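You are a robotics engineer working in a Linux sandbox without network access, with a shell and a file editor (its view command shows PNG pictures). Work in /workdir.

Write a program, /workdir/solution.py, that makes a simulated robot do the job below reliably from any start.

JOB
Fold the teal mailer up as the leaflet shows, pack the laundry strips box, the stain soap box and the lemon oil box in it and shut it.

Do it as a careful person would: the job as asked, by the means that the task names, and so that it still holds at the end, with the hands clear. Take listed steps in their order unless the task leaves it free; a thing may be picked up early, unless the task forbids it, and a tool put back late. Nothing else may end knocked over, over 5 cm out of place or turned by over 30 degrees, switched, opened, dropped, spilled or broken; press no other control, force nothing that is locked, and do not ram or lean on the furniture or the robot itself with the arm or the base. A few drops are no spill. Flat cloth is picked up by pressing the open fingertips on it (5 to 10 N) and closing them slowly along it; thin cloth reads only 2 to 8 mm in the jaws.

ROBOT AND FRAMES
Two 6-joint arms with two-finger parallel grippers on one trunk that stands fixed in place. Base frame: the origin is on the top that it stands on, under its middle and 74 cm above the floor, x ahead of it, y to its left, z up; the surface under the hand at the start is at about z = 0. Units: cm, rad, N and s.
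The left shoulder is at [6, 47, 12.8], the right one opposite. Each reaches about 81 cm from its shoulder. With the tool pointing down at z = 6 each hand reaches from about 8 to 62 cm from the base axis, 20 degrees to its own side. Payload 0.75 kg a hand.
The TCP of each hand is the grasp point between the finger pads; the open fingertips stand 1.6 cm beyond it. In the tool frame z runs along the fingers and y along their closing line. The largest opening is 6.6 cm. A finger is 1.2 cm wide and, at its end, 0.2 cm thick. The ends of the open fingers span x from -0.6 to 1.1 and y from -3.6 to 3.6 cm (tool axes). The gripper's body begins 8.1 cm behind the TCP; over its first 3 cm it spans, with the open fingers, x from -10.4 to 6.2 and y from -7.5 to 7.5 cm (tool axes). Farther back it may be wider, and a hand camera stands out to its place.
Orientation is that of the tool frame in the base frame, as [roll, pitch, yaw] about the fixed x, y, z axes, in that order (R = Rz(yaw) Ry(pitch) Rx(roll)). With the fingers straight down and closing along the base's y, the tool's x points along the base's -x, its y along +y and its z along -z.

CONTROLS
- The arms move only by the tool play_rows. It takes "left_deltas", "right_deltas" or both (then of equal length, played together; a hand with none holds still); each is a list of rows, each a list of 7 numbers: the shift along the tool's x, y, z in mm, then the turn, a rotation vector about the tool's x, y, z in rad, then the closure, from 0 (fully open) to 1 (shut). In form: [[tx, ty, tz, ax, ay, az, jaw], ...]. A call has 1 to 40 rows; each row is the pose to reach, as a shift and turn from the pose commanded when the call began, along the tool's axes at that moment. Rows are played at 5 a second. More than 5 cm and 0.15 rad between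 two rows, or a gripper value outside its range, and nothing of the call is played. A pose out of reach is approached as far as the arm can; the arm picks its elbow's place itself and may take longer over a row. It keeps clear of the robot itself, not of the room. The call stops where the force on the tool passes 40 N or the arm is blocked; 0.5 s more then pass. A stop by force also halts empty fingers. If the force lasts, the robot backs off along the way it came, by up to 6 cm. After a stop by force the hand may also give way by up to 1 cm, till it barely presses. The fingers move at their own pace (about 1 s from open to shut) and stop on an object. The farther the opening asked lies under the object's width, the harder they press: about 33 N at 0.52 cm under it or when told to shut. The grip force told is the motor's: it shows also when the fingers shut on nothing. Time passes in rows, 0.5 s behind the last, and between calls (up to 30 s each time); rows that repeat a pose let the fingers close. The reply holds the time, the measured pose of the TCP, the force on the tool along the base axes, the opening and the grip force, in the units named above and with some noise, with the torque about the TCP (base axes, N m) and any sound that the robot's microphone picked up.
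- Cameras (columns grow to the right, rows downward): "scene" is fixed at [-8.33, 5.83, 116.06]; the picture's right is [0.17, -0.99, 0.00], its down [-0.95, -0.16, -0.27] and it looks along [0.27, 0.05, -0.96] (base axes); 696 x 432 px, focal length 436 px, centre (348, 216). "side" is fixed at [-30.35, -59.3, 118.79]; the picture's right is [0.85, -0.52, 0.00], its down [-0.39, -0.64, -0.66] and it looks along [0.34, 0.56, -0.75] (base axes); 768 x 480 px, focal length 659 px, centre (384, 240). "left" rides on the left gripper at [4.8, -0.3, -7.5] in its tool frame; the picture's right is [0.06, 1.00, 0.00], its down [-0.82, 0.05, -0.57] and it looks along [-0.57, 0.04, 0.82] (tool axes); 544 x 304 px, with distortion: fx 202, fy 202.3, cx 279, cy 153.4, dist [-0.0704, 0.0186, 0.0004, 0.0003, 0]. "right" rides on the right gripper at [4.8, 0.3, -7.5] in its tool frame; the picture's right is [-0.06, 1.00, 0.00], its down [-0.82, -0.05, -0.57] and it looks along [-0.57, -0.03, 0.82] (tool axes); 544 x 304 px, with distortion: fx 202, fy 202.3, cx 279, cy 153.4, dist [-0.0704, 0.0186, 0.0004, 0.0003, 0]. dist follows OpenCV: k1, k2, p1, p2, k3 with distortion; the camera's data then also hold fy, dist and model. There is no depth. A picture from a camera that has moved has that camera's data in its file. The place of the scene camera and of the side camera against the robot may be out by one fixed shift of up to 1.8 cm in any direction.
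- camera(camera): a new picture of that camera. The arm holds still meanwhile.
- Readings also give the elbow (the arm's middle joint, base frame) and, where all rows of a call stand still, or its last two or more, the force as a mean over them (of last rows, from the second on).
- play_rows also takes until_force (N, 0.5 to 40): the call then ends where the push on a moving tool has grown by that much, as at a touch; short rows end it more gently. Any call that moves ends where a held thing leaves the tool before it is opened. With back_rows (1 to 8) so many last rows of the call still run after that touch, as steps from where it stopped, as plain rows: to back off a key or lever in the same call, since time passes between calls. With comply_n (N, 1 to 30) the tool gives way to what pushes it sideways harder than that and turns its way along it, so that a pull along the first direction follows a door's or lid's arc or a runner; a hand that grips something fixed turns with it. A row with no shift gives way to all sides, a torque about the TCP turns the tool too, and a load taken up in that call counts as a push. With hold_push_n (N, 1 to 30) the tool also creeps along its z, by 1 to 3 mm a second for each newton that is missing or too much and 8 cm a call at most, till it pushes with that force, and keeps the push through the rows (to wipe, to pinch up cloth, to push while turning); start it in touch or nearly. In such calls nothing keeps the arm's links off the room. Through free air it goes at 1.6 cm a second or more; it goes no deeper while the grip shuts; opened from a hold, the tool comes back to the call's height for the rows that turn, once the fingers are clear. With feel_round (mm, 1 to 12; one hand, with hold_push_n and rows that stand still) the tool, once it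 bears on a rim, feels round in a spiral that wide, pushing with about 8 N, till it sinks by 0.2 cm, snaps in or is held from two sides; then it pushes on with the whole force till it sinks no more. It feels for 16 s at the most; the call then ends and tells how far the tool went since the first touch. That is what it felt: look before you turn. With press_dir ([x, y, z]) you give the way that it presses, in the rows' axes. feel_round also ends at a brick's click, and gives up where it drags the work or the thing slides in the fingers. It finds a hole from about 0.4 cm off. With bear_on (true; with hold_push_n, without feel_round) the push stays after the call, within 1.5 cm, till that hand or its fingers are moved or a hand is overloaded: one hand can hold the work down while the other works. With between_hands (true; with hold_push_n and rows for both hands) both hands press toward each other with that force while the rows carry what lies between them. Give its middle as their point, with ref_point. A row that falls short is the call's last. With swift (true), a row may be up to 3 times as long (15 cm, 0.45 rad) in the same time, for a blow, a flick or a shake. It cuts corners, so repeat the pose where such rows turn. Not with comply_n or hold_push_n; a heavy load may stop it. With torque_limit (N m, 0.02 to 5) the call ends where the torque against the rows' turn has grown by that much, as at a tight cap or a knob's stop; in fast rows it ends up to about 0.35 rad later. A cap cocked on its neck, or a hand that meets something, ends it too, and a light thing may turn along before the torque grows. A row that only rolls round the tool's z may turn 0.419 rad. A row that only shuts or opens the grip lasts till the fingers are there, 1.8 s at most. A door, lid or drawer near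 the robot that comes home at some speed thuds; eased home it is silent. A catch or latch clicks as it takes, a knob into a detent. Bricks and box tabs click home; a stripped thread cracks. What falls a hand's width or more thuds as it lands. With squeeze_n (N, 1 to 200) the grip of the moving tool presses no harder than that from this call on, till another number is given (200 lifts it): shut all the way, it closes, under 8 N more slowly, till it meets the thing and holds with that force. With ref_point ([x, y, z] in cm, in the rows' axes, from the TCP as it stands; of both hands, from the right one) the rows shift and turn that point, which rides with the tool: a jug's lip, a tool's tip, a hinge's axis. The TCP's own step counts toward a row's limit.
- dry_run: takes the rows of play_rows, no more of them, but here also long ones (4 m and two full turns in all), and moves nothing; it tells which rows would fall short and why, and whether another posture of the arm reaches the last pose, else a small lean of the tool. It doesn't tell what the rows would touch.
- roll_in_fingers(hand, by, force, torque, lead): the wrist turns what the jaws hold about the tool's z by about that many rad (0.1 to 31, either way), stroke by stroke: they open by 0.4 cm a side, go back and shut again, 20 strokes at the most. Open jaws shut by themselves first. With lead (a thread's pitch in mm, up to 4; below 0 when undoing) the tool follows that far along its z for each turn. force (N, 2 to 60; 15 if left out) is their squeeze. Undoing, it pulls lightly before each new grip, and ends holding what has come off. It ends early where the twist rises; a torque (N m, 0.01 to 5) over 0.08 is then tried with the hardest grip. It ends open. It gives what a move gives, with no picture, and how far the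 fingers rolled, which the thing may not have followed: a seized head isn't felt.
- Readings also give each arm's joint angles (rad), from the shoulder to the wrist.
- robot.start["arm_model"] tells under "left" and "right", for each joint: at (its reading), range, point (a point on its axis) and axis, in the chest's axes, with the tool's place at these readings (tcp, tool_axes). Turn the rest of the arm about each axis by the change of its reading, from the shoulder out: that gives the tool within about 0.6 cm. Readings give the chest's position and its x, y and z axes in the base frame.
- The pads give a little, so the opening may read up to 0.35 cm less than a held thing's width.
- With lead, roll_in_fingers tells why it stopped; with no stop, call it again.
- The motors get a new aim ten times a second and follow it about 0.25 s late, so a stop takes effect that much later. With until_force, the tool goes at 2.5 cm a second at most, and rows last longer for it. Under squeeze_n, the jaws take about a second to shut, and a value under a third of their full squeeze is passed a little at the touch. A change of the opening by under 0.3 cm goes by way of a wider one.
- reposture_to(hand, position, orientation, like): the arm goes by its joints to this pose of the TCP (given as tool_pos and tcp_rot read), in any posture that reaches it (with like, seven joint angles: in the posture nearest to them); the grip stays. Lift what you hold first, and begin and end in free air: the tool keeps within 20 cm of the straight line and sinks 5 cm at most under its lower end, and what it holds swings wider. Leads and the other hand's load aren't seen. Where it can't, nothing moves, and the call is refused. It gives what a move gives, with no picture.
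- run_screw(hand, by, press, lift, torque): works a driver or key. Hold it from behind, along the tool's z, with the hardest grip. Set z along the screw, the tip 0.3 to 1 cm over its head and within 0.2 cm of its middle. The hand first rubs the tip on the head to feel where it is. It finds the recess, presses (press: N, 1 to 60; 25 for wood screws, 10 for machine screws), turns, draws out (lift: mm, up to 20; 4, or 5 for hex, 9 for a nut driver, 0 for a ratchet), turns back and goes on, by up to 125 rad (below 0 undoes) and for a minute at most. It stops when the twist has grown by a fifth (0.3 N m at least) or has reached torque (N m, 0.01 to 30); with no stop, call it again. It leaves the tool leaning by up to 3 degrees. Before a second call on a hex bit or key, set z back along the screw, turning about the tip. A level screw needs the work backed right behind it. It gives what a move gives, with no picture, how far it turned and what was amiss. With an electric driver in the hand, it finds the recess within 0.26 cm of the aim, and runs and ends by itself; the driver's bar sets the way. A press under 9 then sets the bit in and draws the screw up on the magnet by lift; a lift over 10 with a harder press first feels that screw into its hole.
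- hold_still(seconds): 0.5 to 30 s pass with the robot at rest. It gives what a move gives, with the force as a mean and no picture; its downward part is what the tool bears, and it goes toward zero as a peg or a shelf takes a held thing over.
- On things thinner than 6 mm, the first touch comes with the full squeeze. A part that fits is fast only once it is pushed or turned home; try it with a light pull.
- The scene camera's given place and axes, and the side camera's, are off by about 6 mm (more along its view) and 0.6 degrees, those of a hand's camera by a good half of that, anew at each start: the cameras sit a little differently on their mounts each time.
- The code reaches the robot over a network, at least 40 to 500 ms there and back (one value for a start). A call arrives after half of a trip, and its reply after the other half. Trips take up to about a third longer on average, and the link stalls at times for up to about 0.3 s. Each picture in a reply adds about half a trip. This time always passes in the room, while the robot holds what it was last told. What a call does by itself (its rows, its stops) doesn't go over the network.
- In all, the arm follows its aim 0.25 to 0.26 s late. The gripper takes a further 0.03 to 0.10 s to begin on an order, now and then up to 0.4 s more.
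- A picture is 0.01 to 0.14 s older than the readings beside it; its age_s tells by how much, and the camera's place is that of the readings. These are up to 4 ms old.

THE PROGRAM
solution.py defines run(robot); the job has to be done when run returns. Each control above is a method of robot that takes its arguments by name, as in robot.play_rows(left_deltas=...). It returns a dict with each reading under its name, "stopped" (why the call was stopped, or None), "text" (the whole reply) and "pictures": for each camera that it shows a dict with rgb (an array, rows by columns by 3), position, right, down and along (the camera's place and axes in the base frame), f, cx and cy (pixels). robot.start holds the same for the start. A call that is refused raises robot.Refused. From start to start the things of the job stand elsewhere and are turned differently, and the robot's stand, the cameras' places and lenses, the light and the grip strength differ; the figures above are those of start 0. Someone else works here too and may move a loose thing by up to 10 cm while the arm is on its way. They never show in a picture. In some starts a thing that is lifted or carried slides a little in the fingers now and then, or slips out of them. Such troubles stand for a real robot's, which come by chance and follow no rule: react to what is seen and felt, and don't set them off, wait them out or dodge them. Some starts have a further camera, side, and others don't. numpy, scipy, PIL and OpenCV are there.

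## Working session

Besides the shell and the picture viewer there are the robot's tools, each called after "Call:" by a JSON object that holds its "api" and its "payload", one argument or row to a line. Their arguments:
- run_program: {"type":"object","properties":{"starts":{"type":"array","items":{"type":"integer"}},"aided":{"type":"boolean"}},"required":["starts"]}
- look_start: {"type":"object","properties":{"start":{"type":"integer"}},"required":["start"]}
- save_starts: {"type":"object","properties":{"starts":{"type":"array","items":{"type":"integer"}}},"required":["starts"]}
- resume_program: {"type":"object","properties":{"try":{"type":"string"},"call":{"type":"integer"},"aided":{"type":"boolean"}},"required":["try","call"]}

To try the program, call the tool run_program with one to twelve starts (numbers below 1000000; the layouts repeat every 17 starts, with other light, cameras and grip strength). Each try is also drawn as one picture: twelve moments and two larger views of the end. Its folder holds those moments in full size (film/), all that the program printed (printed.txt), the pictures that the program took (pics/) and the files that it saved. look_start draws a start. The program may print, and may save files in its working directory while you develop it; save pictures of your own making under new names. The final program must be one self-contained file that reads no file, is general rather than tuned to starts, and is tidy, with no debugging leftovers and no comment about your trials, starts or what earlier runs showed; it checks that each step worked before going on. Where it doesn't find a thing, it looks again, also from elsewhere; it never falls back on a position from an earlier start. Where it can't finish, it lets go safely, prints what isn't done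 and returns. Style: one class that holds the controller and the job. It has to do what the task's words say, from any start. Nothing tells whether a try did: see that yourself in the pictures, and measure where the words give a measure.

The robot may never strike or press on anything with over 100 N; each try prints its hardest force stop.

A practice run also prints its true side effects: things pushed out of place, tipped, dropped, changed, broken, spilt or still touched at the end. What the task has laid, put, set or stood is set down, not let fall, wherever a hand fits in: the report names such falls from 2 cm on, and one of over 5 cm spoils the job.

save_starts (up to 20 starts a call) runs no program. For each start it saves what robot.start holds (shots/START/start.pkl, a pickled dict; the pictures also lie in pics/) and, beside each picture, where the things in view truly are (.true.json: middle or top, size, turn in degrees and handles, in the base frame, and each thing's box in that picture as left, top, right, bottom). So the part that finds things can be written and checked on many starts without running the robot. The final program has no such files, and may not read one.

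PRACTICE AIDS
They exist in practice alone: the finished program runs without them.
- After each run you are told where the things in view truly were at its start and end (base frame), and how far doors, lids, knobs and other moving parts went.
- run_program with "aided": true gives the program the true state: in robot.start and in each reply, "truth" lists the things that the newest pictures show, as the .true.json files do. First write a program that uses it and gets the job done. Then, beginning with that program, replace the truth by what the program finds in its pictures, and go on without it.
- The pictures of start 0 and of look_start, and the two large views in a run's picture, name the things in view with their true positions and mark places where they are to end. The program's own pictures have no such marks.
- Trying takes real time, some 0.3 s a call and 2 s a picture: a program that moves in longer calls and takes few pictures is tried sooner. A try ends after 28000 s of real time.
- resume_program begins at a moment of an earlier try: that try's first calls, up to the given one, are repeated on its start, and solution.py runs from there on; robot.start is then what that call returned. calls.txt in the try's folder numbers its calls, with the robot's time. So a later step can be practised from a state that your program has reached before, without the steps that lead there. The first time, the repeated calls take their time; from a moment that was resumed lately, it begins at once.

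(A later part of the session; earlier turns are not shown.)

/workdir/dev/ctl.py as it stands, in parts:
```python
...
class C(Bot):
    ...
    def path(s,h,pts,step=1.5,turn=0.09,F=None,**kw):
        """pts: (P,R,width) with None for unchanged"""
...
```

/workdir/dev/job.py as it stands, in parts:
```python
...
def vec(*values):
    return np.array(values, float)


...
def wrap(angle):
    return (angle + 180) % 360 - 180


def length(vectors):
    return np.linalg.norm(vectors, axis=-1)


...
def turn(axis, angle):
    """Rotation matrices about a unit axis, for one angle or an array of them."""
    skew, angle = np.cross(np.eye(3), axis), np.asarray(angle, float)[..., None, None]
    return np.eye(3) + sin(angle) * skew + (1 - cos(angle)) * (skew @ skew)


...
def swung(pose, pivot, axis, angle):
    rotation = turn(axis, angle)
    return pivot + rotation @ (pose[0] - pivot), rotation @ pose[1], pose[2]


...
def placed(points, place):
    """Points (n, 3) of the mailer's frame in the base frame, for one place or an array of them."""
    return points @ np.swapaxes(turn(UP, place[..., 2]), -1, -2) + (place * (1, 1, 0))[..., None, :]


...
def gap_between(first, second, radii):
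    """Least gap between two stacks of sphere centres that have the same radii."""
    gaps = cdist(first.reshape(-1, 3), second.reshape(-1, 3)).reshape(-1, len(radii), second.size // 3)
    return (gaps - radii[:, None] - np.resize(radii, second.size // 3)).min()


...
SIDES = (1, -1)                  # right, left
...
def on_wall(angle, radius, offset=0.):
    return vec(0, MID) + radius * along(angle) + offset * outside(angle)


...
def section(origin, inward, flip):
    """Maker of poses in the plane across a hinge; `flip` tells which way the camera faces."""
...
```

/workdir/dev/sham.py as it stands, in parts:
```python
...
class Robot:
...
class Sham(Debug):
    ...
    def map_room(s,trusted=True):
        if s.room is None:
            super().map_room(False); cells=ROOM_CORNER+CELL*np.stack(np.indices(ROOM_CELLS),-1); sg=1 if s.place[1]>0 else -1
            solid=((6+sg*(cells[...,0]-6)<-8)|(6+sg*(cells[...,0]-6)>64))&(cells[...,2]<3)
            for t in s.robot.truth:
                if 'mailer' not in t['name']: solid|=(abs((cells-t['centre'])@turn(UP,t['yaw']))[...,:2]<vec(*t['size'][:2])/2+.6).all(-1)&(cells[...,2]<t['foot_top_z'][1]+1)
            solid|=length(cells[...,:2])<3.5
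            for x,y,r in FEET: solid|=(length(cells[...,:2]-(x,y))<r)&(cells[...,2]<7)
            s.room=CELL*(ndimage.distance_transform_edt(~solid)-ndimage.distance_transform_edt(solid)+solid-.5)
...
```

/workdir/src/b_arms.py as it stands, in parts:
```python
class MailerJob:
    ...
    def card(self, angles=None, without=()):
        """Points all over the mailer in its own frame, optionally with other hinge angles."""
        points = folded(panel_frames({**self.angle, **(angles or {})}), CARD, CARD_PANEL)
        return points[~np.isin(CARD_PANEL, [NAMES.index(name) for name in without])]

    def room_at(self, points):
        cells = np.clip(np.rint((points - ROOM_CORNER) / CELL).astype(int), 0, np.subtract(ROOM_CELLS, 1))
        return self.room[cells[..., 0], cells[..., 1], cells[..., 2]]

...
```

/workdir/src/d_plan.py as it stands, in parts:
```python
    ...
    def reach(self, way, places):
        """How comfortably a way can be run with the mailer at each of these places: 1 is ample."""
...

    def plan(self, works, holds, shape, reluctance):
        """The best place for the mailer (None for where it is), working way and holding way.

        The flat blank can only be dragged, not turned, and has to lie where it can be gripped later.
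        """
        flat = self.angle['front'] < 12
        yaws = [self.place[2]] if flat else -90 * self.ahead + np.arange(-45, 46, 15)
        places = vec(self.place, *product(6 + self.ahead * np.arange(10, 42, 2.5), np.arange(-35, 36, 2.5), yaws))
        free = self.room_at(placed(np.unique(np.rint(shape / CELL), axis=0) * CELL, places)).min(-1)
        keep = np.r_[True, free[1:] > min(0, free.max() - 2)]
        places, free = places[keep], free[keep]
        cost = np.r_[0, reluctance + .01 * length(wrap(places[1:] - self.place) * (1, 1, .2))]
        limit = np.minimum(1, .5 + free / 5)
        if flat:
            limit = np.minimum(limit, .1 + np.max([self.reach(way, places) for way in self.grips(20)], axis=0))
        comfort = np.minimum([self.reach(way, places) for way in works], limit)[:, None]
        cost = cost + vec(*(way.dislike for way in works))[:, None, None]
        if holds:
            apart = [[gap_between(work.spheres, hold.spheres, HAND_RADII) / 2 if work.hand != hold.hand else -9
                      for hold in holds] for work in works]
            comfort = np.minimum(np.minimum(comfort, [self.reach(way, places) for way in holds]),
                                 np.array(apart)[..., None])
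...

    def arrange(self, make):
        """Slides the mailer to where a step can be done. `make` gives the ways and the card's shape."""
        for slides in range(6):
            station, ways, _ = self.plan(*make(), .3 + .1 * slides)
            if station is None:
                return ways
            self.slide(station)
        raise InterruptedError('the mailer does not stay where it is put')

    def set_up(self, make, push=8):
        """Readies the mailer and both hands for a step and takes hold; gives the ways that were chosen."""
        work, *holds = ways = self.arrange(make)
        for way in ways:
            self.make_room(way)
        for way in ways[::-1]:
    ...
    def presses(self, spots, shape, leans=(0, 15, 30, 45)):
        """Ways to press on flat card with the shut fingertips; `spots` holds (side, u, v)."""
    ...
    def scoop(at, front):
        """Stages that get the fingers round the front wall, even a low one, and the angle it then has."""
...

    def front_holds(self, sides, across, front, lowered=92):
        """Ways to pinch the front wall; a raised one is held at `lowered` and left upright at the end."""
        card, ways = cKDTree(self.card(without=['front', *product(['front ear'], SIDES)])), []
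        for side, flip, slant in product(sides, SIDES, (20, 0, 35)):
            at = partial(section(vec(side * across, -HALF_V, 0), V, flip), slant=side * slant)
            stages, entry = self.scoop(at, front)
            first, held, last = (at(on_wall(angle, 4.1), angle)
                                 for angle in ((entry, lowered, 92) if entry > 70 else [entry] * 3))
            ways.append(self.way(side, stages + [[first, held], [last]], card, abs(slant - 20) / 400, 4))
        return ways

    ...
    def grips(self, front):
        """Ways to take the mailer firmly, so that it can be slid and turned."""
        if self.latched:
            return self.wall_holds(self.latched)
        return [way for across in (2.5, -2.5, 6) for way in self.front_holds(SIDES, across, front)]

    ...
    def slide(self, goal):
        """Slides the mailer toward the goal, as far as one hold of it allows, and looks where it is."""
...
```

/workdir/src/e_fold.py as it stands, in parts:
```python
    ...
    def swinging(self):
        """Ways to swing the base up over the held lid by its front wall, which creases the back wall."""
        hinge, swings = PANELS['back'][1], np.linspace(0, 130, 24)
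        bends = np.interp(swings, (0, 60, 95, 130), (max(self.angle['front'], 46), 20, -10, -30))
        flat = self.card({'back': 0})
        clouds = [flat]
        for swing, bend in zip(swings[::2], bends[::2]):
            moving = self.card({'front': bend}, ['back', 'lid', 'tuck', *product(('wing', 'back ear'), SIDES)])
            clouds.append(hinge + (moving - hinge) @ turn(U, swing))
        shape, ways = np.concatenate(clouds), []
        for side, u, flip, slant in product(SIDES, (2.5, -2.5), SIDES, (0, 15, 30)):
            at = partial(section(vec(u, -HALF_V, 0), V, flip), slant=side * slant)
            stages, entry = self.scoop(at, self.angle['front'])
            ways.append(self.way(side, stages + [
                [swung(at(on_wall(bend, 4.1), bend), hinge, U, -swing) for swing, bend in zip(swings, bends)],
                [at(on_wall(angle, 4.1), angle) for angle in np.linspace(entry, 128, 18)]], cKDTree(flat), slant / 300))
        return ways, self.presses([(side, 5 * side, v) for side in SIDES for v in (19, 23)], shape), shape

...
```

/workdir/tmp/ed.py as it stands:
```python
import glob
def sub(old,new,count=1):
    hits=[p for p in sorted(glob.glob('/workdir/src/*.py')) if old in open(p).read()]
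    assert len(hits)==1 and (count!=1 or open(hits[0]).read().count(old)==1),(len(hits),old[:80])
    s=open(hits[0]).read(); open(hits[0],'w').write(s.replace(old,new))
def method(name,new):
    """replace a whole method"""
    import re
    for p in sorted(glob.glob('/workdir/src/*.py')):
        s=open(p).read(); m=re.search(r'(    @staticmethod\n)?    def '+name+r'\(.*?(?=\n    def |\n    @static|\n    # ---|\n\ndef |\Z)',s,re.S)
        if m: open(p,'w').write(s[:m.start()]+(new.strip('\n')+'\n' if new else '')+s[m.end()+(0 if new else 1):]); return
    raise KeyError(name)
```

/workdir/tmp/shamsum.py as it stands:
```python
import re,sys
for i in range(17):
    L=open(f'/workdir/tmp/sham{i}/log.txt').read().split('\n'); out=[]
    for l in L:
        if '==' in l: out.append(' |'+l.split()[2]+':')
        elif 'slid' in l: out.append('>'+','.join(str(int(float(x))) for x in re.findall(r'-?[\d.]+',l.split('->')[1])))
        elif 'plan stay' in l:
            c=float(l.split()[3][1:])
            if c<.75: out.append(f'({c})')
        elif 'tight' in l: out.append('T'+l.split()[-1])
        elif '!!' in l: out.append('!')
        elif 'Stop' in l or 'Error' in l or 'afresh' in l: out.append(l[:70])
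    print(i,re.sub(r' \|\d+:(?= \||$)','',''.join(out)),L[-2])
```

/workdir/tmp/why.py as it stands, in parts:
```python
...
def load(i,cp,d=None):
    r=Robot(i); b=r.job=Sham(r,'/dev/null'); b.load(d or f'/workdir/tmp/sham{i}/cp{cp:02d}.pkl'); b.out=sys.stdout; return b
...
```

```bash
cd /workdir; echo '{}' > dev/cfg.json; cat build.sh; ./build.sh; time (seq 0 16 | OMP_NUM_THREADS=1 OPENBLAS_NUM_THREADS=1 xargs -P 2 -n 1 python dev/sham.py); python tmp/shamsum.py
```

```text
#!/bin/bash
cd /workdir; cat src/[a-f]_*.py > dev/job.py; python3 -m py_compile dev/job.py
0  |0:T-7.1T-7.4>28,15,-60 |2:>28,16,-78>26,20,-105 |3:>33,12,-75 |6:>43,0,-90 |8:>43,2,-90 |11:>41,2,-75 |13:>41,10,-90 |14:>41,10,-105 |15:>38,10,-75 |16:>36,7,-60 727 cpu 35
1  |0:T-7.4>-16,-25,87 |2:>-19,-7,90(0.0) |3:>-19,-10,90 |5:>-21,-7,105 |6:>-24,5,90 |8:>-24,-7,90 |9:>-19,5,60 |10:>-21,2,45 |11:>-21,5,60 |13:>-16,2,75(0.5) |14:>-16,-5,90 |15:>-16,1,90 |16:>-19,2,60 792 cpu 36
2  |0:>23,17,-110 |3:>33,12,-75 |6:>43,0,-90 |8:>41,0,-90 |13:>41,-10,-90 |14:>41,-5,-105 |15:>41,-5,-75 |16:>38,-5,-45 669 cpu 27
3  |0:>28,25,-78(0.6)(0.6) |1:(0.6) |2:>28,27,-85>36,32,-85>36,32,-85>36,32,-85>36,32,-85>36,32,-85206 Starting the step afresh: the mailer does not stay where it is put>30,31,-91>36,32,-91>36,32,-91>36,32,-91>36,32,-91>36,32,-91326 Starting the step afresh: the mailer does not stay where it is put>36,32,-91>36,32,-91>36,32,-91>36,32,-91>36,32,-91>36,32,-91445 Starting the step afresh: the mailer does not stay where it is put>36,32,-91>36,32,-91>36,32,-91>36,32,-91>36,32,-91>36,32,-91564 Starting the step afresh: the mailer does not stay where it is put>36,32,-91>36,32,-91>36,32,-91>36,32,-91>36,32,-91>36,32,-91683 Starting the step afresh: the mailer does not stay where it is put688 Stopped, since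 it did not take in 5 tries. Not done: raise the bac 688 cpu 144
4  |0:>28,17,-63(0.6)(0.6) |1:(0.6) |2:>23,20,-105(0.7) |3:T-0.5>35,9,-51>36,5,-45 |4:>46,5,-90(0.6) |5:>46,7,-75 |6:(0.7) |9:(0.5) |10:>43,5,-75 |11:>43,5,-60 |13:>41,10,-90 |14:>41,10,-105 |15:>41,7,-75 |16:>36,7,-60 733 cpu 32
5  |0:>26,20,-89 |2:>23,20,-105 |3:>31,17,-90 |5:>36,15,-75 |6:>46,2,-75 |9:(0.5) |11:>46,0,-75 |13:>41,10,-90 |14:>41,10,-105 |15:>38,10,-75 |16:>36,7,-60 692 cpu 28
6  |0:>28,22,-95 |2:>23,22,-105(0.7) |3:>43,7,-90 |5:>43,7,-75 |6:>46,2,-75 |9:(0.5) |11:>46,0,-75 |13:>41,10,-90 |14:>41,10,-105 |15:>41,7,-75 |16:>36,7,-60 699 cpu 28
7  |0:!T-4.2>23,17,-103 |3:>23,12,-90 |5:>23,12,-60 |6:>43,0,-90 |8:>43,2,-90 |11:>43,0,-75 |13:>41,10,-90 |14:>41,10,-105 |15:>41,7,-75 |16:>36,7,-60 705 cpu 30
8  |0:>28,15,-60 |2:>25,17,-91>23,20,-105 |3:!T-1.0>23,12,-90 |5:>23,12,-60 |6:>41,-2,-90 |8:>41,0,-90 |13:>41,-10,-90 |14:>38,-10,-105 |15:>38,-10,-75 |16:>38,-5,-45 734 cpu 41
9  |0:>23,12,-84 |2:>23,18,-100 |3:>23,12,-90 |5:>23,8,-76 |6:>36,-5,-90 |8:>38,-5,-75 |9:>38,-5,-90 |13:>41,-10,-90 |14:>41,-7,-105 |15:>41,-7,-75 |16:>38,-5,-45 728 cpu 36
10  |0:>23,17,-108 |3:>33,12,-75 |6:>43,0,-90 |8:>43,2,-90 |11:>43,0,-75 |13:>41,-10,-90 |14:>43,-5,-105 |15:>41,-5,-75 |16:>41,-2,-45 678 cpu 27
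11  |0:T-5.1T-1.4>31,5,-84(0.6)(0.6) |1:(0.6) |2:>23,15,-105(0.6) |3:>33,5,-90 |6:>33,-10,-75 |8:(0.6) |9:>33,-15,-90 |14:>36,-12,-105 |15:>36,0,-45 |16:>33,-5,-45 673 cpu 28
12  |0:KeyError: 'yaw' 1 cpu 2
13  |0:>23,12,-81 |2:>23,19,-103 |3:>23,12,-90 |5:>23,12,-60 |6:>36,-5,-90 |8:>38,-5,-75 |9:>38,-5,-90 |13:>41,-10,-90 |14:>38,-10,-105 |15:>38,-10,-75 |16:>38,-5,-45 725 cpu 36
14  |0:>23,25,-110(0.1)(0.1) |1:(0.1) |2:(0.0) |3:>31,15,-110>33,10,-75 |5:>36,10,-75 |6:>43,0,-90 |8:>41,0,-90 |13:>41,-10,-90 |14:>41,-7,-105 |15:>41,-7,-75 |16:>41,-2,-45 708 cpu 30
15  |0:T-1.6T-2.6>26,20,-87 |2:>23,20,-105 |3:>26,17,-90 |5:>31,15,-75 |6:>43,0,-90 |8:>41,0,-90 |13:>41,10,-90 |14:>41,10,-105 |15:>38,10,-75 |16:>36,7,-60 711 cpu 33
16  |0:T-1.2T-3.9>28,15,-72 |2:>23,19,-102 |3:>26,17,-90 |5:>31,15,-75 |6:>46,0,-75 |8:(0.5) |9:(0.6) |13:>41,10,-90 |14:>41,10,-105 |15:>38,10,-75 |16:>36,7,-60 690 cpu 31
real	5m24.515s
user	9m37.504s
sys	0m53.052s
```

```bash
cd /workdir; sed -i "s/turn(UP,t\['yaw'\]))/turn(UP,t.get('yaw',0)))/" dev/sham.py; grep -v hold tmp/sham3/log.txt | head -30; echo; grep -v hold tmp/sham14/log.txt | head -24; echo;  grep -v hold tmp/sham1/log.txt | head -24; cat tmp/why.py; python - <<'E'
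import json
for i in range(17):
    T=json.load(open(f'/workdir/shots/{i}/pics/000_scene.true.json'))['things']
    print(i,[(t['name'][:12],[round(x) for x in t['centre'][:2]],round(t.get('yaw',0))) for t in T if not t['name'].startswith('teal mailer ')])
E
```

```text
0 == 0 find the blank and pull it into the open  cpu 0
20   plan [ 28.5   25.   -78.05] c0.6 left#4/8 m1.9 r1.9
40    slid [  7.77  22.28 -78.05] -> [ 28.5   25.   -78.05]
40   plan stay c0.6 left#4/8 m1.9 r1.9
45   plan stay c0.6 left#4/8 m1.9 r1.9
73 == 1 lift the front wall off the table  cpu 4
73   plan stay c0.6 left#4/8 m1.9 r1.9
92 == 2 raise the back wall  cpu 5
92   plan [  36.    32.5 -135. ] c0.3 left#22/24 m2.3 r0.3 right#90/120 m1.2 r0.5
110    slid [ 28.5   25.   -78.05] -> [ 28.55  27.31 -85.94]
110   plan [  36.    32.5 -135. ] c0.3 left#22/24 m2.3 r0.3 right#90/120 m1.2 r0.5
130    slid [ 28.55  27.31 -85.94] -> [ 36.    32.5  -85.94]
130   plan [  36.    32.5 -135. ] c0.3 left#22/24 m2.3 r0.3 right#92/120 m1.2 r0.5
149    slid [ 36.    32.5  -85.94] -> [ 36.    32.5  -85.94]
149   plan [  36.    32.5 -135. ] c0.3 left#22/24 m2.3 r0.3 right#94/120 m1.2 r0.5
168    slid [ 36.    32.5  -85.94] -> [ 36.    32.5  -85.94]
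168   plan [  36.    32.5 -135. ] c0.3 left#22/24 m2.3 r0.3 right#94/120 m1.2 r0.5
187    slid [ 36.    32.5  -85.94] -> [ 36.    32.5  -85.94]
187   plan [  36.    32.5 -135. ] c0.3 left#22/24 m2.3 r0.3 right#94/120 m1.2 r0.5
206    slid [ 36.    32.5  -85.94] -> [ 36.    32.5  -85.94]
206 Starting the step afresh: the mailer does not stay where it is put
211   plan [  36.    32.5 -135. ] c0.3 left#22/24 m2.3 r0.3 right#83/120 m1.3 r0.5
230    slid [ 36.    32.5  -85.94] -> [ 30.53  31.25 -91.36]
230   plan [  36.    32.5 -135. ] c0.3 left#22/24 m2.3 r0.3 right#83/120 m1.3 r0.5
250    slid [ 30.53  31.25 -91.36] -> [ 36.    32.5  -91.36]
250   plan [  36.    32.5 -135. ] c0.3 left#22/24 m2.3 r0.3 right#94/120 m1.2 r0.5
269    slid [ 36.    32.5  -91.36] -> [ 36.    32.5  -91.36]
269   plan [  36.    32.5 -135. ] c0.3 left#22/24 m2.3 r0.3 right#94/120 m1.2 r0.5
288    slid [ 36.    32.5  -91.36] -> [ 36.    32.5  -91.36]
288   plan [  36.    32.5 -135. ] c0.3 left#22/24 m2.3 r0.3 right#94/120 m1.2 r0.5

0 == 0 find the blank and pull it into the open  cpu 0
20   plan [  23.5    25.   -110.34] c0.1 left#4/8 m1.9 r0.8
40    slid [  13.39   27.63 -110.34] -> [  23.5    25.   -110.34]
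40   plan stay c0.1 left#4/8 m1.9 r0.8
45   plan stay c0.1 left#4/8 m1.9 r0.8
72 == 1 lift the front wall off the table  cpu 4
72   plan stay c0.1 left#4/8 m1.9 r0.8
92 == 2 raise the back wall  cpu 4
92   plan stay c0.0 left#12/24 m2.4 r0.0 right#90/120 m1.2 r1.0
126 == 3 raise the front wall  cpu 8
126   plan [ 31.  15. -75.] c1.0 left#4/8 m3.0 r1.0 right#58/120 m1.4 r1.4
147    slid [  23.5    25.   -110.34] -> [  31.     15.   -110.34]
147   plan [ 33.5  10.  -75. ] c1.0 left#4/8 m3.0 r1.3 right#26/120 m1.4 r1.2
169    slid [  31.     15.   -110.34] -> [ 33.5  10.  -75. ]
169   plan stay c1.0 left#4/8 m3.0 r1.3 right#26/120 m1.4 r1.2
201 == 4 fold in the right back ear  cpu 17
201   plan stay c1.0 right#0/2 m2.0 r1.2 left#0/6 m3.7 r1.5
229 == 5 fold in the right front ear  cpu 17
229   plan [ 36.  10. -75.] c1.0 right#0/2 m1.4 r1.0 left#0/6 m3.7 r1.3
247    slid [ 33.5  10.  -75. ] -> [ 36.  10. -75.]
247   plan stay c1.0 right#0/2 m1.4 r1.0 left#0/6 m3.7 r1.3
275 == 6 fold in the left back ear  cpu 18
275   plan [ 43.5   0.  -90. ] c1.0 left#0/2 m2.0 r1.1 right#3/6 m3.6 r2.3
294    slid [ 36.  10. -75.] -> [ 43.5  -0.  -90. ]

0 == 0 find the blank and pull it into the open  cpu 0
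7   tight transit left -7.4
30   plan [-16.5  -25.    87.59] c1.0 right#4/8 m1.9 r1.7
52    slid [ 10.99 -25.35  87.59] -> [-16.5  -25.    87.59]
52   plan stay c1.0 right#4/8 m1.9 r1.7
57   plan stay c1.0 right#4/8 m1.9 r1.7
84 == 1 lift the front wall off the table  cpu 5
84   plan stay c1.0 right#4/8 m1.9 r1.7
103 == 2 raise the back wall  cpu 5
103   plan [-19.   -7.5  90. ] c0.0 right#19/24 m2.2 r0.0 left#94/120 m1.2 r0.3
122    slid [-16.5  -25.    87.59] -> [-19.   -7.5  90. ]
122   plan stay c0.0 right#19/24 m2.2 r0.0 left#83/120 m1.3 r0.3
155 == 3 raise the front wall  cpu 13
155   plan [-19. -10.  90.] c1.0 right#4/8 m3.0 r1.0 left#26/120 m1.4 r1.4
173    slid [-19.   -7.5  90. ] -> [-19. -10.  90.]
173   plan stay c1.0 right#4/8 m3.0 r1.0 left#26/120 m1.4 r1.4
202 == 4 fold in the right back ear  cpu 18
202   plan stay c1.0 left#0/2 m2.0 r1.1 right#0/6 m3.7 r1.6
231 == 5 fold in the right front ear  cpu 19
231   plan [-21.5  -7.5 105. ] c1.0 left#0/2 m1.4 r1.0 right#0/6 m3.7 r1.4
249    slid [-19. -10.  90.] -> [-21.5  -7.5 105. ]
249   plan stay c1.0 left#0/2 m1.4 r1.0 right#0/6 m3.7 r1.4
279 == 6 fold in the left back ear  cpu 21
279   plan [-24.   5.  90.] c1.0 right#0/2 m2.0 r1.0 left#3/6 m3.6 r1.9
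import sys; sys.path.insert(0,'/workdir/dev')
from sham import *
def load(i,cp,d=None):
    r=Robot(i); b=r.job=Sham(r,'/dev/null'); b.load(d or f'/workdir/tmp/sham{i}/cp{cp:02d}.pkl'); b.out=sys.stdout; return b
def why(b,works,holds,shape,n=6):
    P=b.stations; free=b.room_at(placed(np.unique(np.rint(shape/CELL),axis=0)*CELL,P)).min(-1); k=free>-1; P,free=P[k],free[k]; fc=np.minimum(1,.5+free/5); print('stations',len(P),(free>2).sum())
    W=np.array([b.reach(w,P) for w in works]); H=np.array([b.reach(w,P) for w in holds]) if holds else np.ones((1,len(P)))
    A=np.array([[gap_between(w.spheres,h.spheres,HAND_RADII)/2 if w.hand!=h.hand else -9 for h in holds] for w in works]) if holds else np.ones((len(works),1))
    print('work alone',np.minimum(W,fc).max(1).round(1),'margins',vec(*(w.margin for w in works)).round(1))
    T=np.minimum(np.minimum(W[:,None],H[None]),np.minimum(A[...,None],fc))
    for w in np.argsort(-T.max((1,2)))[:n]:
        h,p=np.unravel_index(np.argmax(T[w]),T[w].shape); print(w,works[w].hand,P[p],f'T{T[w,h,p]:.2f} work{W[w,p]:.1f} hold{H[h,p]:.1f} m{holds[h].margin if holds else 0:.1f} pair{A[w,h]:.1f} free{free[p]:.1f}',holds[h].poses[1][-1][:,2] if holds else '',(T[w].max(0)>.6).sum())
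if __name__=='__main__':
    for i in map(int,sys.argv[2:]):
        b=load(i,2); print('layout',i); why(b,*eval(sys.argv[1]),n=4)
0 [('teal mailer', [7, 24], -61), ('laundry stri', [26, -22], -119), ('stain soap b', [18, -18], -119), ('lemon oil bo', [10, -14], -119), ('small black ', [18, -18], -119)]
1 [('teal mailer', [10, -23], 87), ('laundry stri', [6, 29], -11), ('stain soap b', [4, 20], -11), ('lemon oil bo', [2, 12], -11), ('small black ', [4, 20], -11)]
2 [('teal mailer', [11, 20], -111), ('laundry stri', [28, -22], -76), ('stain soap b', [19, -24], -76), ('lemon oil bo', [11, -26], -76), ('small black ', [19, -24], -76)]
3 [('teal mailer', [6, 23], -78), ('laundry stri', [27, -7], -23), ('stain soap b', [23, -15], -23), ('lemon oil bo', [20, -23], -23), ('small black ', [24, -15], -23)]
4 [('teal mailer', [10, 23], -64), ('laundry stri', [17, -23], 128), ('stain soap b', [24, -17], 128), ('lemon oil bo', [31, -12], 128), ('small black ', [24, -17], 128)]
5 [('teal mailer', [10, 28], -90), ('laundry stri', [15, -15], 72), ('stain soap b', [24, -18], 72), ('lemon oil bo', [32, -21], 72), ('small black ', [24, -18], 72)]
6 [('teal mailer', [4, 19], -95), ('laundry stri', [25, -28], 179), ('stain soap b', [26, -19], 179), ('lemon oil bo', [26, -11], 179), ('small black ', [26, -20], 179)]
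7 [('teal mailer', [5, 18], -104), ('laundry stri', [9, -24], 73), ('stain soap b', [18, -27], 73), ('lemon oil bo', [26, -29], 73), ('small black ', [18, -26], 73)]
8 [('teal mailer', [8, 26], -61), ('laundry stri', [10, -20], 50), ('stain soap b', [17, -26], 50), ('lemon oil bo', [24, -32], 50), ('small black ', [17, -26], 50)]
9 [('teal mailer', [7, 21], -85), ('laundry stri', [2, -21], 63), ('stain soap b', [10, -25], 63), ('lemon oil bo', [17, -29], 63), ('small black ', [9, -25], 63)]
10 [('teal mailer', [14, 18], -109), ('laundry stri', [9, -20], 90), ('stain soap b', [18, -20], 90), ('lemon oil bo', [26, -20], 90), ('small black ', [18, -20], 90)]
11 [('teal mailer', [5, 19], -85), ('laundry stri', [18, -20], -95), ('stain soap b', [9, -19], -95), ('lemon oil bo', [1, -18], -95), ('small black ', [9, -19], -95), ('leaflet', [56, 46], -93)]
12 [('teal mailer', [1, 25], -72), ('laundry stri', [1, -28], 82), ('stain soap b', [10, -29], 82), ('lemon oil bo', [18, -31], 82), ('leaflet', [53, 54], -95), ('orange t-shi', [29, 67], 0), ('small black ', [10, -29], 82)]
13 [('teal mailer', [11, 21], -81), ('laundry stri', [2, -29], 99), ('stain soap b', [11, -28], 99), ('lemon oil bo', [19, -26], 99), ('small black ', [11, -28], 99)]
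14 [('teal mailer', [11, 29], -110), ('laundry stri', [24, -23], -160), ('stain soap b', [21, -15], -160), ('lemon oil bo', [18, -7], -160), ('small black ', [21, -15], -160)]
15 [('teal mailer', [2, 20], -87), ('laundry stri', [5, -25], 106), ('stain soap b', [14, -23], 106), ('lemon oil bo', [22, -21], 106), ('small black ', [14, -23], 106)]
16 [('teal mailer', [0, 25], -74), ('laundry stri', [14, -21], 85), ('stain soap b', [22, -22], 85), ('lemon oil bo', [31, -22], 85), ('small black ', [22, -22], 85)]
```

```bash
cd /workdir; cat > tmp/why.py <<'E'
import sys; sys.path.insert(0,'/workdir/dev')
from sham import *
def load(i,cp,d=None):
    r=Robot(i); b=r.job=Sham(r,'/dev/null'); b.load(d or f'/workdir/tmp/sham{i}/cp{cp:02d}.pkl'); b.out=sys.stdout; return b
def why(b,works,holds,shape,n=6,yaws=None):
    P=vec(*product(6 + b.ahead * np.arange(10, 42, 2.5), np.arange(-35, 36, 2.5), -90*b.ahead+np.arange(-45,46,15) if yaws is None else yaws))
    free=b.room_at(placed(np.unique(np.rint(shape/CELL),axis=0)*CELL,P)).min(-1); k=free>-1; P,free=P[k],free[k]; fc=np.minimum(1,.5+free/5); print('stations',len(P),(free>2).sum())
    W=np.array([b.reach(w,P) for w in works]); H=np.array([b.reach(w,P) for w in holds]) if holds else np.ones((1,len(P)))
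    A=np.array([[gap_between(w.spheres,h.spheres,HAND_RADII)/2 if w.hand!=h.hand else -9 for h in holds] for w in works]) if holds else np.ones((len(works),1))
    T=np.minimum(np.minimum(W[:,None],H[None]),np.minimum(A[...,None],fc))
    for yaw in np.unique(P[:,2]):
        t=T[...,P[:,2]==yaw]; w,h,p=np.unravel_index(np.argmax(t),t.shape); p=np.flatnonzero(P[:,2]==yaw)[p]
        print(w,works[w].hand,P[p],f'T{T[w,h,p]:.2f} work{W[w,p]:.1f} hold{H[h,p]:.1f} pair{A[w,h]:.1f} free{free[p]:.1f}',works[w].poses[1][0][:,2].round(1),(t.max((0,1))>.5).sum())
def swinging(self,slants=(0,15,30),us=(2.5,-2.5)):
        hinge, swings = PANELS['back'][1], np.linspace(0, 130, 24)
        bends = np.interp(swings, (0, 60, 95, 130), (max(self.angle['front'], 46), 20, -10, -30))
        flat = self.card({'back': 0})
        clouds = [flat]
        for swing, bend in zip(swings[::2], bends[::2]):
            moving = self.card({'front': bend}, ['back', 'lid', 'tuck', *product(('wing', 'back ear'), SIDES)])
            clouds.append(hinge + (moving - hinge) @ turn(U, swing))
        shape, ways = np.concatenate(clouds), []
        for side, u, flip, slant in product(SIDES, us, SIDES, slants):
            at = partial(section(vec(u, -HALF_V, 0), V, flip), slant=side * slant)
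            stages, entry = self.scoop(at, self.angle['front'])
            ways.append(self.way(side, stages + [
                [swung(at(on_wall(bend, 4.1), bend), hinge, U, -swing) for swing, bend in zip(swings, bends)],
                [at(on_wall(angle, 4.1), angle) for angle in np.linspace(entry, 128, 18)]], cKDTree(flat), slant / 300))
        return ways, self.presses([(side, 5 * side, v) for side in SIDES for v in (19, 23)], shape), shape
if __name__=='__main__':
    for i in map(int,sys.argv[2:]):
        b=load(i,2); print('layout',i); why(b,*eval(sys.argv[1]),n=4)
E
export OMP_NUM_THREADS=1; (python tmp/why.py "swinging(b)" 1 3 14 > tmp/w1.txt &  python tmp/why.py "swinging(b,(-30,-15,0,15,30,42),(5,2.5,-2.5,-5))" 1 3 14 > tmp/w2.txt; wait); cat tmp/w1.txt tmp/w2.txt; python dev/sham.py 12; python tmp/shamsum.py | grep '^12'
```

```text
layout 1
stations 276 20
16 right [-21.5 -20.   45. ] T-1.56 work-1.6 hold0.0 pair-0.8 free-0.6 [ 0.3  0.7 -0.7] 0
12 right [-11.5 -27.5  60. ] T-1.06 work-1.1 hold1.0 pair1.3 free-0.6 [ 0.   0.7 -0.7] 0
12 right [-16.5 -17.5  75. ] T0.38 work0.6 hold1.2 pair0.6 free-0.6 [ 0.   0.7 -0.7] 0
19 right [-19.   -7.5  90. ] T0.02 work0.0 hold0.3 pair3.6 free0.6 [ 0.3  0.7 -0.7] 0
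3 left [-16.5  17.5 105. ] T0.11 work0.1 hold1.1 pair4.4 free-0.6 [ 0.   0.7 -0.7] 0
12 right [-11.5 -17.5 120. ] T-9.00 work-0.7 hold1.0 pair-9.0 free-0.6 [ 0.   0.7 -0.7] 0
2 left [-24.  35. 135.] T-2.06 work-2.1 hold-1.6 pair5.8 free-0.6 [-0.5  0.6 -0.6] 0
layout 3
stations 154 27
23 left [  33.5   32.5 -135. ] T0.85 work0.9 hold0.9 pair4.8 free3.1 [ 0.5  0.6 -0.6] 5
12 left [  23.5   20.  -120. ] T0.02 work0.0 hold1.4 pair0.1 free-0.6 [ 0.   0.7 -0.7] 0
12 left [  18.5   17.5 -105. ] T0.38 work0.7 hold0.6 pair1.0 free-0.6 [ 0.   0.7 -0.7] 0
12 left [ 26.  25. -90.] T-7.89 work1.3 hold-7.9 pair0.6 free-0.6 [ 0.   0.7 -0.7] 0
12 left [ 28.5  22.5 -75. ] T-9.00 work0.7 hold1.0 pair-9.0 free-0.6 [ 0.   0.7 -0.7] 0
12 left [ 28.5  17.5 -60. ] T-9.00 work-0.8 hold1.0 pair-9.0 free-0.6 [ 0.   0.7 -0.7] 0
12 left [ 26.   17.5 -45. ] T-9.00 work0.6 hold1.0 pair-9.0 free-0.6 [ 0.   0.7 -0.7] 0
layout 14
stations 200 33
23 left [  33.5   32.5 -135. ] T0.85 work0.9 hold0.9 pair4.8 free3.1 [ 0.5  0.6 -0.6] 5
12 left [  21.    22.5 -120. ] T-0.13 work-0.1 hold1.3 pair0.1 free-0.6 [ 0.   0.7 -0.7] 0
12 left [  26.   25. -105.] T0.16 work0.3 hold0.2 pair0.6 free-0.6 [ 0.   0.7 -0.7] 0
12 left [ 31.   17.5 -90. ] T-5.48 work0.7 hold-5.5 pair0.6 free-0.6 [ 0.   0.7 -0.7] 0
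12 left [ 31.  10. -75.] T-8.87 work-0.6 hold-8.9 pair0.6 free-0.6 [ 0.   0.7 -0.7] 0
12 left [ 23.5  17.5 -60. ] T-9.00 work-1.3 hold1.0 pair-9.0 free-0.6 [ 0.   0.7 -0.7] 0
12 left [ 21.   12.5 -45. ] T-9.00 work-0.5 hold0.7 pair-9.0 free-0.6 [ 0.   0.7 -0.7] 0
layout 1
stations 276 20
48 right [ -9. -30.  45.] T-0.21 work-0.2 hold1.4 pair-0.1 free-0.6 [-0.5  0.6 -0.6] 0
60 right [-14.  -27.5  60. ] T0.40 work0.5 hold0.6 pair0.4 free0.6 [-0.5  0.6 -0.6] 0
51 right [-16.5 -17.5  75. ] T0.38 work0.8 hold1.2 pair1.3 free-0.6 [ 0.3  0.7 -0.7] 0
87 right [-19.   -7.5  90. ] T0.32 work0.6 hold0.3 pair4.4 free0.6 [ 0.3  0.7 -0.7] 0
19 left [-19.  20. 105.] T0.24 work0.2 hold0.3 pair2.7 free-0.6 [ 0.3  0.7 -0.7] 0
5 left [-16.5  -5.  120. ] T-7.91 work-7.9 hold1.0 pair3.3 free-0.6 [-0.7  0.5 -0.5] 0
41 left [-24.  20. 135.] T-1.56 work-1.6 hold-1.6 pair-0.2 free-0.6 [-0.7  0.5 -0.5] 0
layout 3
stations 154 27
83 left [  31.    32.5 -135. ] T1.00 work1.1 hold1.1 pair4.9 free4.7 [ 0.7  0.5 -0.5] 13
48 left [  23.5   25.  -120. ] T0.84 work1.1 hold0.8 pair0.9 free2.2 [-0.5  0.6 -0.6] 4
49 left [  21.    22.5 -105. ] T0.38 work1.1 hold0.5 pair1.4 free-0.6 [-0.3  0.7 -0.7] 0
5 right [ 26.  25. -90.] T-7.57 work-7.6 hold1.0 pair3.3 free-0.6 [-0.7  0.5 -0.5] 0
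48 left [ 28.5  22.5 -75. ] T-9.00 work-0.6 hold1.0 pair-9.0 free-0.6 [-0.5  0.6 -0.6] 0
48 left [ 28.5  17.5 -60. ] T-9.00 work-1.6 hold1.0 pair-9.0 free-0.6 [-0.5  0.6 -0.6] 0
48 left [ 26.   17.5 -45. ] T-9.00 work-3.1 hold1.0 pair-9.0 free-0.6 [-0.5  0.6 -0.6] 0
layout 14
stations 200 33
83 left [  31.    32.5 -135. ] T1.00 work1.1 hold1.1 pair4.9 free4.7 [ 0.7  0.5 -0.5] 15
48 left [  21.   25. -120.] T0.73 work0.8 hold1.2 pair0.9 free1.1 [-0.5  0.6 -0.6] 3
48 left [  26.   25. -105.] T0.16 work0.6 hold0.2 pair0.3 free-0.6 [-0.5  0.6 -0.6] 0
11 right [ 31.   17.5 -90. ] T-4.61 work-4.6 hold1.0 pair3.3 free-0.6 [-0.7  0.5 -0.5] 0
11 right [ 31.  10. -75.] T-6.53 work-6.5 hold1.0 pair3.3 free-0.6 [-0.7  0.5 -0.5] 0
5 right [ 31.    2.5 -60. ] T-8.19 work-8.2 hold1.0 pair3.3 free-0.6 [-0.7  0.5 -0.5] 0
48 left [ 21.   12.5 -45. ] T-9.00 work-8.2 hold0.7 pair-9.0 free-0.6 [-0.5  0.6 -0.6] 0
12  |0:KeyError: 'size' 1 cpu 2
```

```bash
cd /workdir; sed -i "s/if 'mailer' not in t\['name'\]:/if 'mailer' not in t['name'] and 'size' in t:/" dev/sham.py
cat > tmp/p.py <<'E'
from ed import *
sub("""    def front_holds(self, sides, across, front, lowered=92):""","""    def front_holds(self, sides, across, front, lowered=92, slants=(20, 0, 35)):""")
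sub("""product(sides, SIDES, (20, 0, 35)):
            at = partial(section(vec(side * across""","""product(sides, SIDES, slants):
            at = partial(section(vec(side * across""")
sub("""        return [way for across in (2.5, -2.5, 6) for way in self.front_holds(SIDES, across, front)]""",
"""        return [way for across in (2.5, -2.5, 6, -5)
                for way in self.front_holds(SIDES, across, front, slants=(20, 0, 35, -28))]""")
sub("""product(SIDES, (2.5, -2.5), SIDES, (0, 15, 30)):""","""product(SIDES, (2.5, -2.5, 5, -5), SIDES, (0, 15, 30, -15, -30)):""")
sub("""                [at(on_wall(angle, 4.1), angle) for angle in np.linspace(entry, 128, 18)]], cKDTree(flat), slant / 300))""",
"""                [at(on_wall(angle, 4.1), angle) for angle in np.linspace(entry, 128, 18)]], tree,
                abs(slant) / 300 + abs(u) / 25))""")
sub("""        shape, ways = np.concatenate(clouds), []""","""        shape, tree, ways = np.concatenate(clouds), cKDTree(flat), []""")
sub("""    def plan(self, works, holds, shape, reluctance):""","""    def plan(self, works, holds, shape, reluctance, missed=()):""")
sub("""        The flat blank can only be dragged, not turned, and has to lie where it can be gripped later.
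""","""        The flat blank can only be dragged, not turned, and has to lie where it can be gripped later.
        `missed` holds places to which it could not be slid.
""")
sub("""        limit = np.minimum(1, .5 + free / 5)
""","""        for place in missed:
            cost[1:] += length(wrap(places[1:] - place) * (1, 1, .7)) < 10
        limit = np.minimum(1, .5 + free / 5)
""")
method('arrange','''
    def arrange(self, make):
        """Slides the mailer to where a step can be done. `make` gives the ways and the card's shape."""
        missed = []
        for slides in range(8):
            station, ways, _ = self.plan(*make(), .3 + .1 * slides, missed)
            if station is None:
                return ways
            before = self.place
            self.slide(station)
            if length(wrap(self.place - before) * (1, 1, .35)) < min(3, length(wrap(self.place - station) * (1, 1, .35))):
                missed.append(station)
        raise InterruptedError('the mailer does not stay where it is put')
''')
E
cd tmp && python p.py && cd .. && ./build.sh; export OMP_NUM_THREADS=1 OPENBLAS_NUM_THREADS=1; time (echo 1 3 4 11 12 14 | xargs -P 2 -n 1 python dev/sham.py); python tmp/shamsum.py | grep -E '^(1|3|4|11|12|14) '
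```

```text
1  |0:T-7.4>-16,-25,87 |2:>-16,-13,90>-19,-7,90(0.3) |3:>-19,-10,90 |5:>-21,-7,105 |6:>-24,5,90 |8:>-24,-7,90 |9:>-19,5,60 |10:>-21,2,45 |11:>-21,5,60 |13:>-16,2,75(0.5) |14:>-16,-5,90 |15:>-16,1,90 |16:>-19,2,60 813 cpu 52
3  |0:>28,25,-78(0.6)(0.6) |1:(0.6) |2:>28,29,-92>23,22,-120(0.6) |3:>27,27,-118>42,15,-80>43,5,-75 |4:>46,-2,-105 |5:>46,-5,-90 |8:>43,0,-75 |9:>43,0,-90 |11:>43,0,-75 |13:>41,10,-90 |14:>41,10,-105 |15:>41,7,-75 |16:>41,7,-45 794 cpu 53
4  |0:>28,17,-63(0.6)(0.6) |1:(0.6) |2:>23,20,-105(0.7) |3:T-0.9>34,11,-54(0.6) |4:>43,12,-90(0.6) |5:>43,10,-75 |6:>46,2,-75 |9:(0.5) |11:>46,0,-75 |13:>41,10,-90 |14:>41,10,-105 |15:>41,7,-75 |16:>36,7,-60 715 cpu 41
11  |0:T-5.1T-1.4>31,5,-84(0.6)(0.6) |1:(0.6) |2:>23,15,-105(0.6) |3:>33,5,-90 |6:>33,-10,-75 |8:(0.6) |9:>33,-15,-90 |14:>36,-12,-105 |15:>36,0,-45 |16:>33,-5,-45 676 cpu 37
12  |0:T-1.4T-7.4T-2.4T-2.4>26,5,-71 |2:>21,10,-90 |4:(0.7) |5:>23,7,-75 |6:>33,-10,-75 |8:(0.6) |9:>36,-10,-90 |14:>36,-10,-105 |15:>28,-10,-90 |16:>28,-10,-120 672 cpu 39
14  |0:>28,27,-110(0.7)(0.7) |1:(0.7) |2:>21,25,-120(0.7) |3:T-0.5>31,16,-76 |5:>31,15,-60 |6:>43,0,-90 |8:>41,0,-90 |13:>41,-10,-90 |14:>41,-7,-105 |15:>41,-7,-75 |16:>41,-2,-45 705 cpu 40
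real	2m16.598s
user	4m6.333s
sys	0m17.595s
```

```bash
cd /workdir; ls runs | tail -20; for s in 5 6 7; do echo "--- $s"; sed -n '/== 10/,/== 13/p' runs/068_start$s/log.txt | cut -c1-200 | head -70; done
```

```text
059_start2
059_start3
060_start3
061_start2
062_start3
063_start3
064_start3
065_start3
066_start3
067_start3
068_start1
068_start3
068_start4
068_start5
068_start6
068_start7
069_start5
070_start4
071_start5
072_start5
--- 5
422 == 10 pack the laundry strips box  cpu 52
425   plan stay c1.0 right#1/4 m1.1 r1.1
427   box laundry strips right [ 15.   -15.32  72.5    2.5 ] 0.89 off [ 0.1  -0.08 -0.5   0.  ]
435  glance 43.1,0.2,-89 off -0.1,0.0,0 
442  glance 43.1,0.2,-89 off -0.1,-0.1,0 
443   box laundry strips right [43.44 -4.79  1.    1.9 ] 0.84 off [   0.16   -0.11 -180.     -0.  ]
448 look 43.0,0.1,-89 off -0.0,0.0,0 
448 == 11 pack the stain soap box  cpu 54
451   plan [ 43.5   0.  -75. ] c1.0 right#1/4 m1.1 r1.1
456  glance 43.0,0.1,-89 off -0.0,0.0,-0 
459    hold r [ 9.95 -1.3   4.2 ] [ 0.    0.42 -0.91] w 0.87 F [0. 1. 3.]
468 look 43.4,-0.2,-75 off 0.0,0.2,-0 
468    slid [ 43.05   0.06 -89.3 ] -> [ 43.4   -0.15 -74.84]
468   plan stay c1.0 right#1/4 m1.0 r1.0
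469   tight transit right -0.3
472   box stain soap right [ -9.68 -36.92  90.     2.6 ] 0.40 off [ 33.38  18.72 -18.     0.  ]
478   box stain soap right [ 23.6  -18.12  72.5    2.6 ] 0.95 off [ 0.1  -0.08 -0.5   0.  ]
486  glance 43.4,0.0,-75 off -0.0,-0.0,0 
493  glance 43.4,0.0,-75 off -0.0,-0.0,0 
494   box stain soap right [42.47  5.25 14.5   2.  ] 0.74 off [   0.03   -0.05 -179.5     0.  ]
499 look 43.4,-0.1,-75 off -0.0,0.1,-0 
499 == 12 pack the lemon oil box  cpu 59
502   plan stay c1.0 right#1/4 m1.6 r1.6
505   box lemon oil right [ 31.72 -20.64  72.5    2.6 ] 0.97 off [ 0.08 -0.06 -0.5   0.  ]
513  glance 43.6,0.0,-75 off -0.1,-0.0,-0 
520  glance 43.6,0.0,-75 off -0.1,-0.0,-0 
521   box lemon oil right [43.85  0.44 15.5   2.  ] 0.93 off [   0.15   -0.04 -180.5     0.  ]
526 look 43.5,-0.1,-75 off 0.0,0.1,-0 
526 == 13 fold the tuck flap  cpu 60
--- 6
465 == 10 pack the laundry strips box  cpu 51
468   plan stay c0.7 right#0/4 m1.4 r0.7
471   box laundry strips right [ 25.32 -28.12  -1.5    2.5 ] 0.80 off [ -0.02  -0.28 180.5    0.  ]
474   STOP play_rows stopped in row 1 (right hand): the force on the tool passed its limit at 40 N (the readings are from after the []
474 Starting the step afresh: stopped in row 1 (right hand): the force on the tool passed its limit at 40 N (the readings are from after the stop); the commanded pose is now the measured one
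484 look 40.5,-2.3,-89 off -0.1,-0.2,-0 Lid=-6/2
487   plan [ 43.5   0.  -75. ] c1.0 right#0/4 m1.4 r1.1
492  glance 40.5,-2.3,-89 off -0.1,-0.2,-0 Lid=-5/2 Tk=6/0
495    hold r [ 9.95 -2.    4.2 ] [ 0.    0.17 -0.98] w 0.84 F [-1.  1.  6.]
504 look 43.3,-0.2,-75 off -0.1,-0.1,-0 
504    slid [ 40.54  -2.33 -88.71] -> [ 43.31  -0.15 -74.82]
504   plan stay c1.0 right#0/4 m1.4 r1.1
506   box laundry strips right [ 25.44 -25.2   -1.     2.5 ] 0.81 off [ -0.04  -0.3  180.     0.  ]
514  glance 43.4,-0.1,-74 off -0.2,-0.2,-1 
521  glance 43.4,-0.1,-74 off -0.2,-0.2,-1 
522   box laundry strips right [45.21 -4.87 17.    1.9 ] 0.88 off [ 0.09 -0.23  0.   -0.  ]
527 look 43.3,-0.1,-74 off -0.1,-0.2,-1 
527 == 11 pack the stain soap box  cpu 55
530   plan stay c1.0 right#1/4 m1.1 r1.1
533   box stain soap right [ -9.28 -21.36  90.     1.7 ] 0.34 off [34.88  2.06 89.    0.9 ]
538   REFUSED reposture_to it found no way there; nothing moved
540   REFUSED reposture_to it found no way there; nothing moved
542   REFUSED reposture_to it found no way there; nothing moved
543   REFUSED reposture_to it found no way there; nothing moved
544   REFUSED reposture_to it found no way there; nothing moved
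546   REFUSED reposture_to it found no way there; nothing moved
548   REFUSED reposture_to it found no way there; nothing moved
550   REFUSED reposture_to it found no way there; nothing moved
552   REFUSED reposture_to it found no way there; nothing moved
554   REFUSED reposture_to it found no way there; nothing moved
556   REFUSED reposture_to it found no way there; nothing moved
558   REFUSED reposture_to it found no way there; nothing moved
558 Starting the step afresh: it found no way there; nothing moved
559   tight transit right -0.9
564 look 43.3,-0.1,-75 off -0.1,-0.2,-0 
567   plan stay c1.0 right#1/4 m1.1 r1.1
572   box stain soap right [ -9.4  -21.84  90.     2.6 ] 0.35 off [35.    2.54 89.    0.  ]
576   REFUSED reposture_to it found no way there; nothing moved
577   REFUSED reposture_to it found no way there; nothing moved
578   REFUSED reposture_to it found no way there; nothing moved
579   REFUSED reposture_to it found no way there; nothing moved
580   REFUSED reposture_to it found no way there; nothing moved
582   REFUSED reposture_to it found no way there; nothing moved
584   REFUSED reposture_to it found no way there; nothing moved
585   REFUSED reposture_to it found no way there; nothing moved
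586   REFUSED reposture_to it found no way there; nothing moved
587   REFUSED reposture_to it found no way there; nothing moved
588   REFUSED reposture_to it found no way there; nothing moved
590   REFUSED reposture_to it found no way there; nothing moved
590 Starting the step afresh: it found no way there; nothing moved
597 look 43.3,-0.1,-75 off -0.1,-0.2,-0 
600   plan stay c1.0 right#1/4 m1.1 r1.1
603   box stain soap right [ -9.28 -21.36  90.     1.7 ] 0.33 off [34.88  2.06 89.    0.9 ]
607   REFUSED reposture_to it found no way there; nothing moved
608   REFUSED reposture_to it found no way there; nothing moved
609   REFUSED reposture_to it found no way there; nothing moved
612   REFUSED reposture_to it found no way there; nothing moved
613   REFUSED reposture_to it found no way there; nothing moved
614   REFUSED reposture_to it found no way there; nothing moved
616   REFUSED reposture_to it found no way there; nothing moved
617   REFUSED reposture_to it found no way there; nothing moved
619   REFUSED reposture_to it found no way there; nothing moved
621   REFUSED reposture_to it found no way there; nothing moved
622   REFUSED reposture_to it found no way there; nothing moved
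624   REFUSED reposture_to it found no way there; nothing moved
624 Starting the step afresh: it found no way there; nothing moved
625   tight transit right -0.7
631 look 43.3,-0.1,-75 off -0.1,-0.2,-0 
634   plan stay c1.0 right#1/4 m1.1 r1.1
639   box stain soap right [ -9.4  -21.96  90.     2.6 ] 0.35 off [35.    2.66 89.    0.  ]
--- 7
430 == 10 pack the laundry strips box  cpu 51
433   plan stay c1.0 right#0/4 m1.4 r1.4
436   box laundry strips right [ 10.12 -23.72  73.     2.5 ] 0.93 off [-0.72 -0.18  0.    0.  ]
444  glance 38.3,-9.8,-90 off -0.6,-0.3,-0 
451  glance 38.3,-9.8,-89 off -0.6,-0.3,-1 
452   box laundry strips right [ 38.84 -14.85   1.     1.9 ] 0.79 off [  -0.64   -0.35 -180.     -0.  ]
457 look 38.4,-9.9,-89 off -0.7,-0.2,-1 
457 == 11 pack the stain soap box  cpu 53
460   plan stay c1.0 right#0/4 m1.3 r1.3
463   box stain soap right [ 18.88 -26.4   73.     2.6 ] 0.96 off [-0.78 -0.2   0.    0.  ]
471  glance 38.3,-9.8,-89 off -0.6,-0.3,-1 
478  glance 38.3,-9.8,-89 off -0.6,-0.3,-1 
479   box stain soap right [38.56 -4.64  0.    2.  ] 0.82 off [  -0.46   -0.26 -179.      0.  ]
485 look 38.3,-9.9,-90 off -0.6,-0.2,-0 
485 == 12 pack the lemon oil box  cpu 55
488   plan stay c1.0 right#0/4 m1.8 r1.8
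491   box lemon oil right [ 27.   -28.92  73.     2.6 ] 0.96 off [-0.8  -0.18  0.    0.  ]
499  glance 38.3,-9.8,-89 off -0.6,-0.3,-1 
506  glance 38.3,-9.8,-89 off -0.6,-0.3,-1 
507   box lemon oil right [38.64 -9.61  0.    2.  ] 0.94 off [  -0.44   -0.39 -179.      0.  ]
512 look 38.4,-9.8,-90 off -0.7,-0.3,-0 
512 == 13 fold the tuck flap  cpu 57
```

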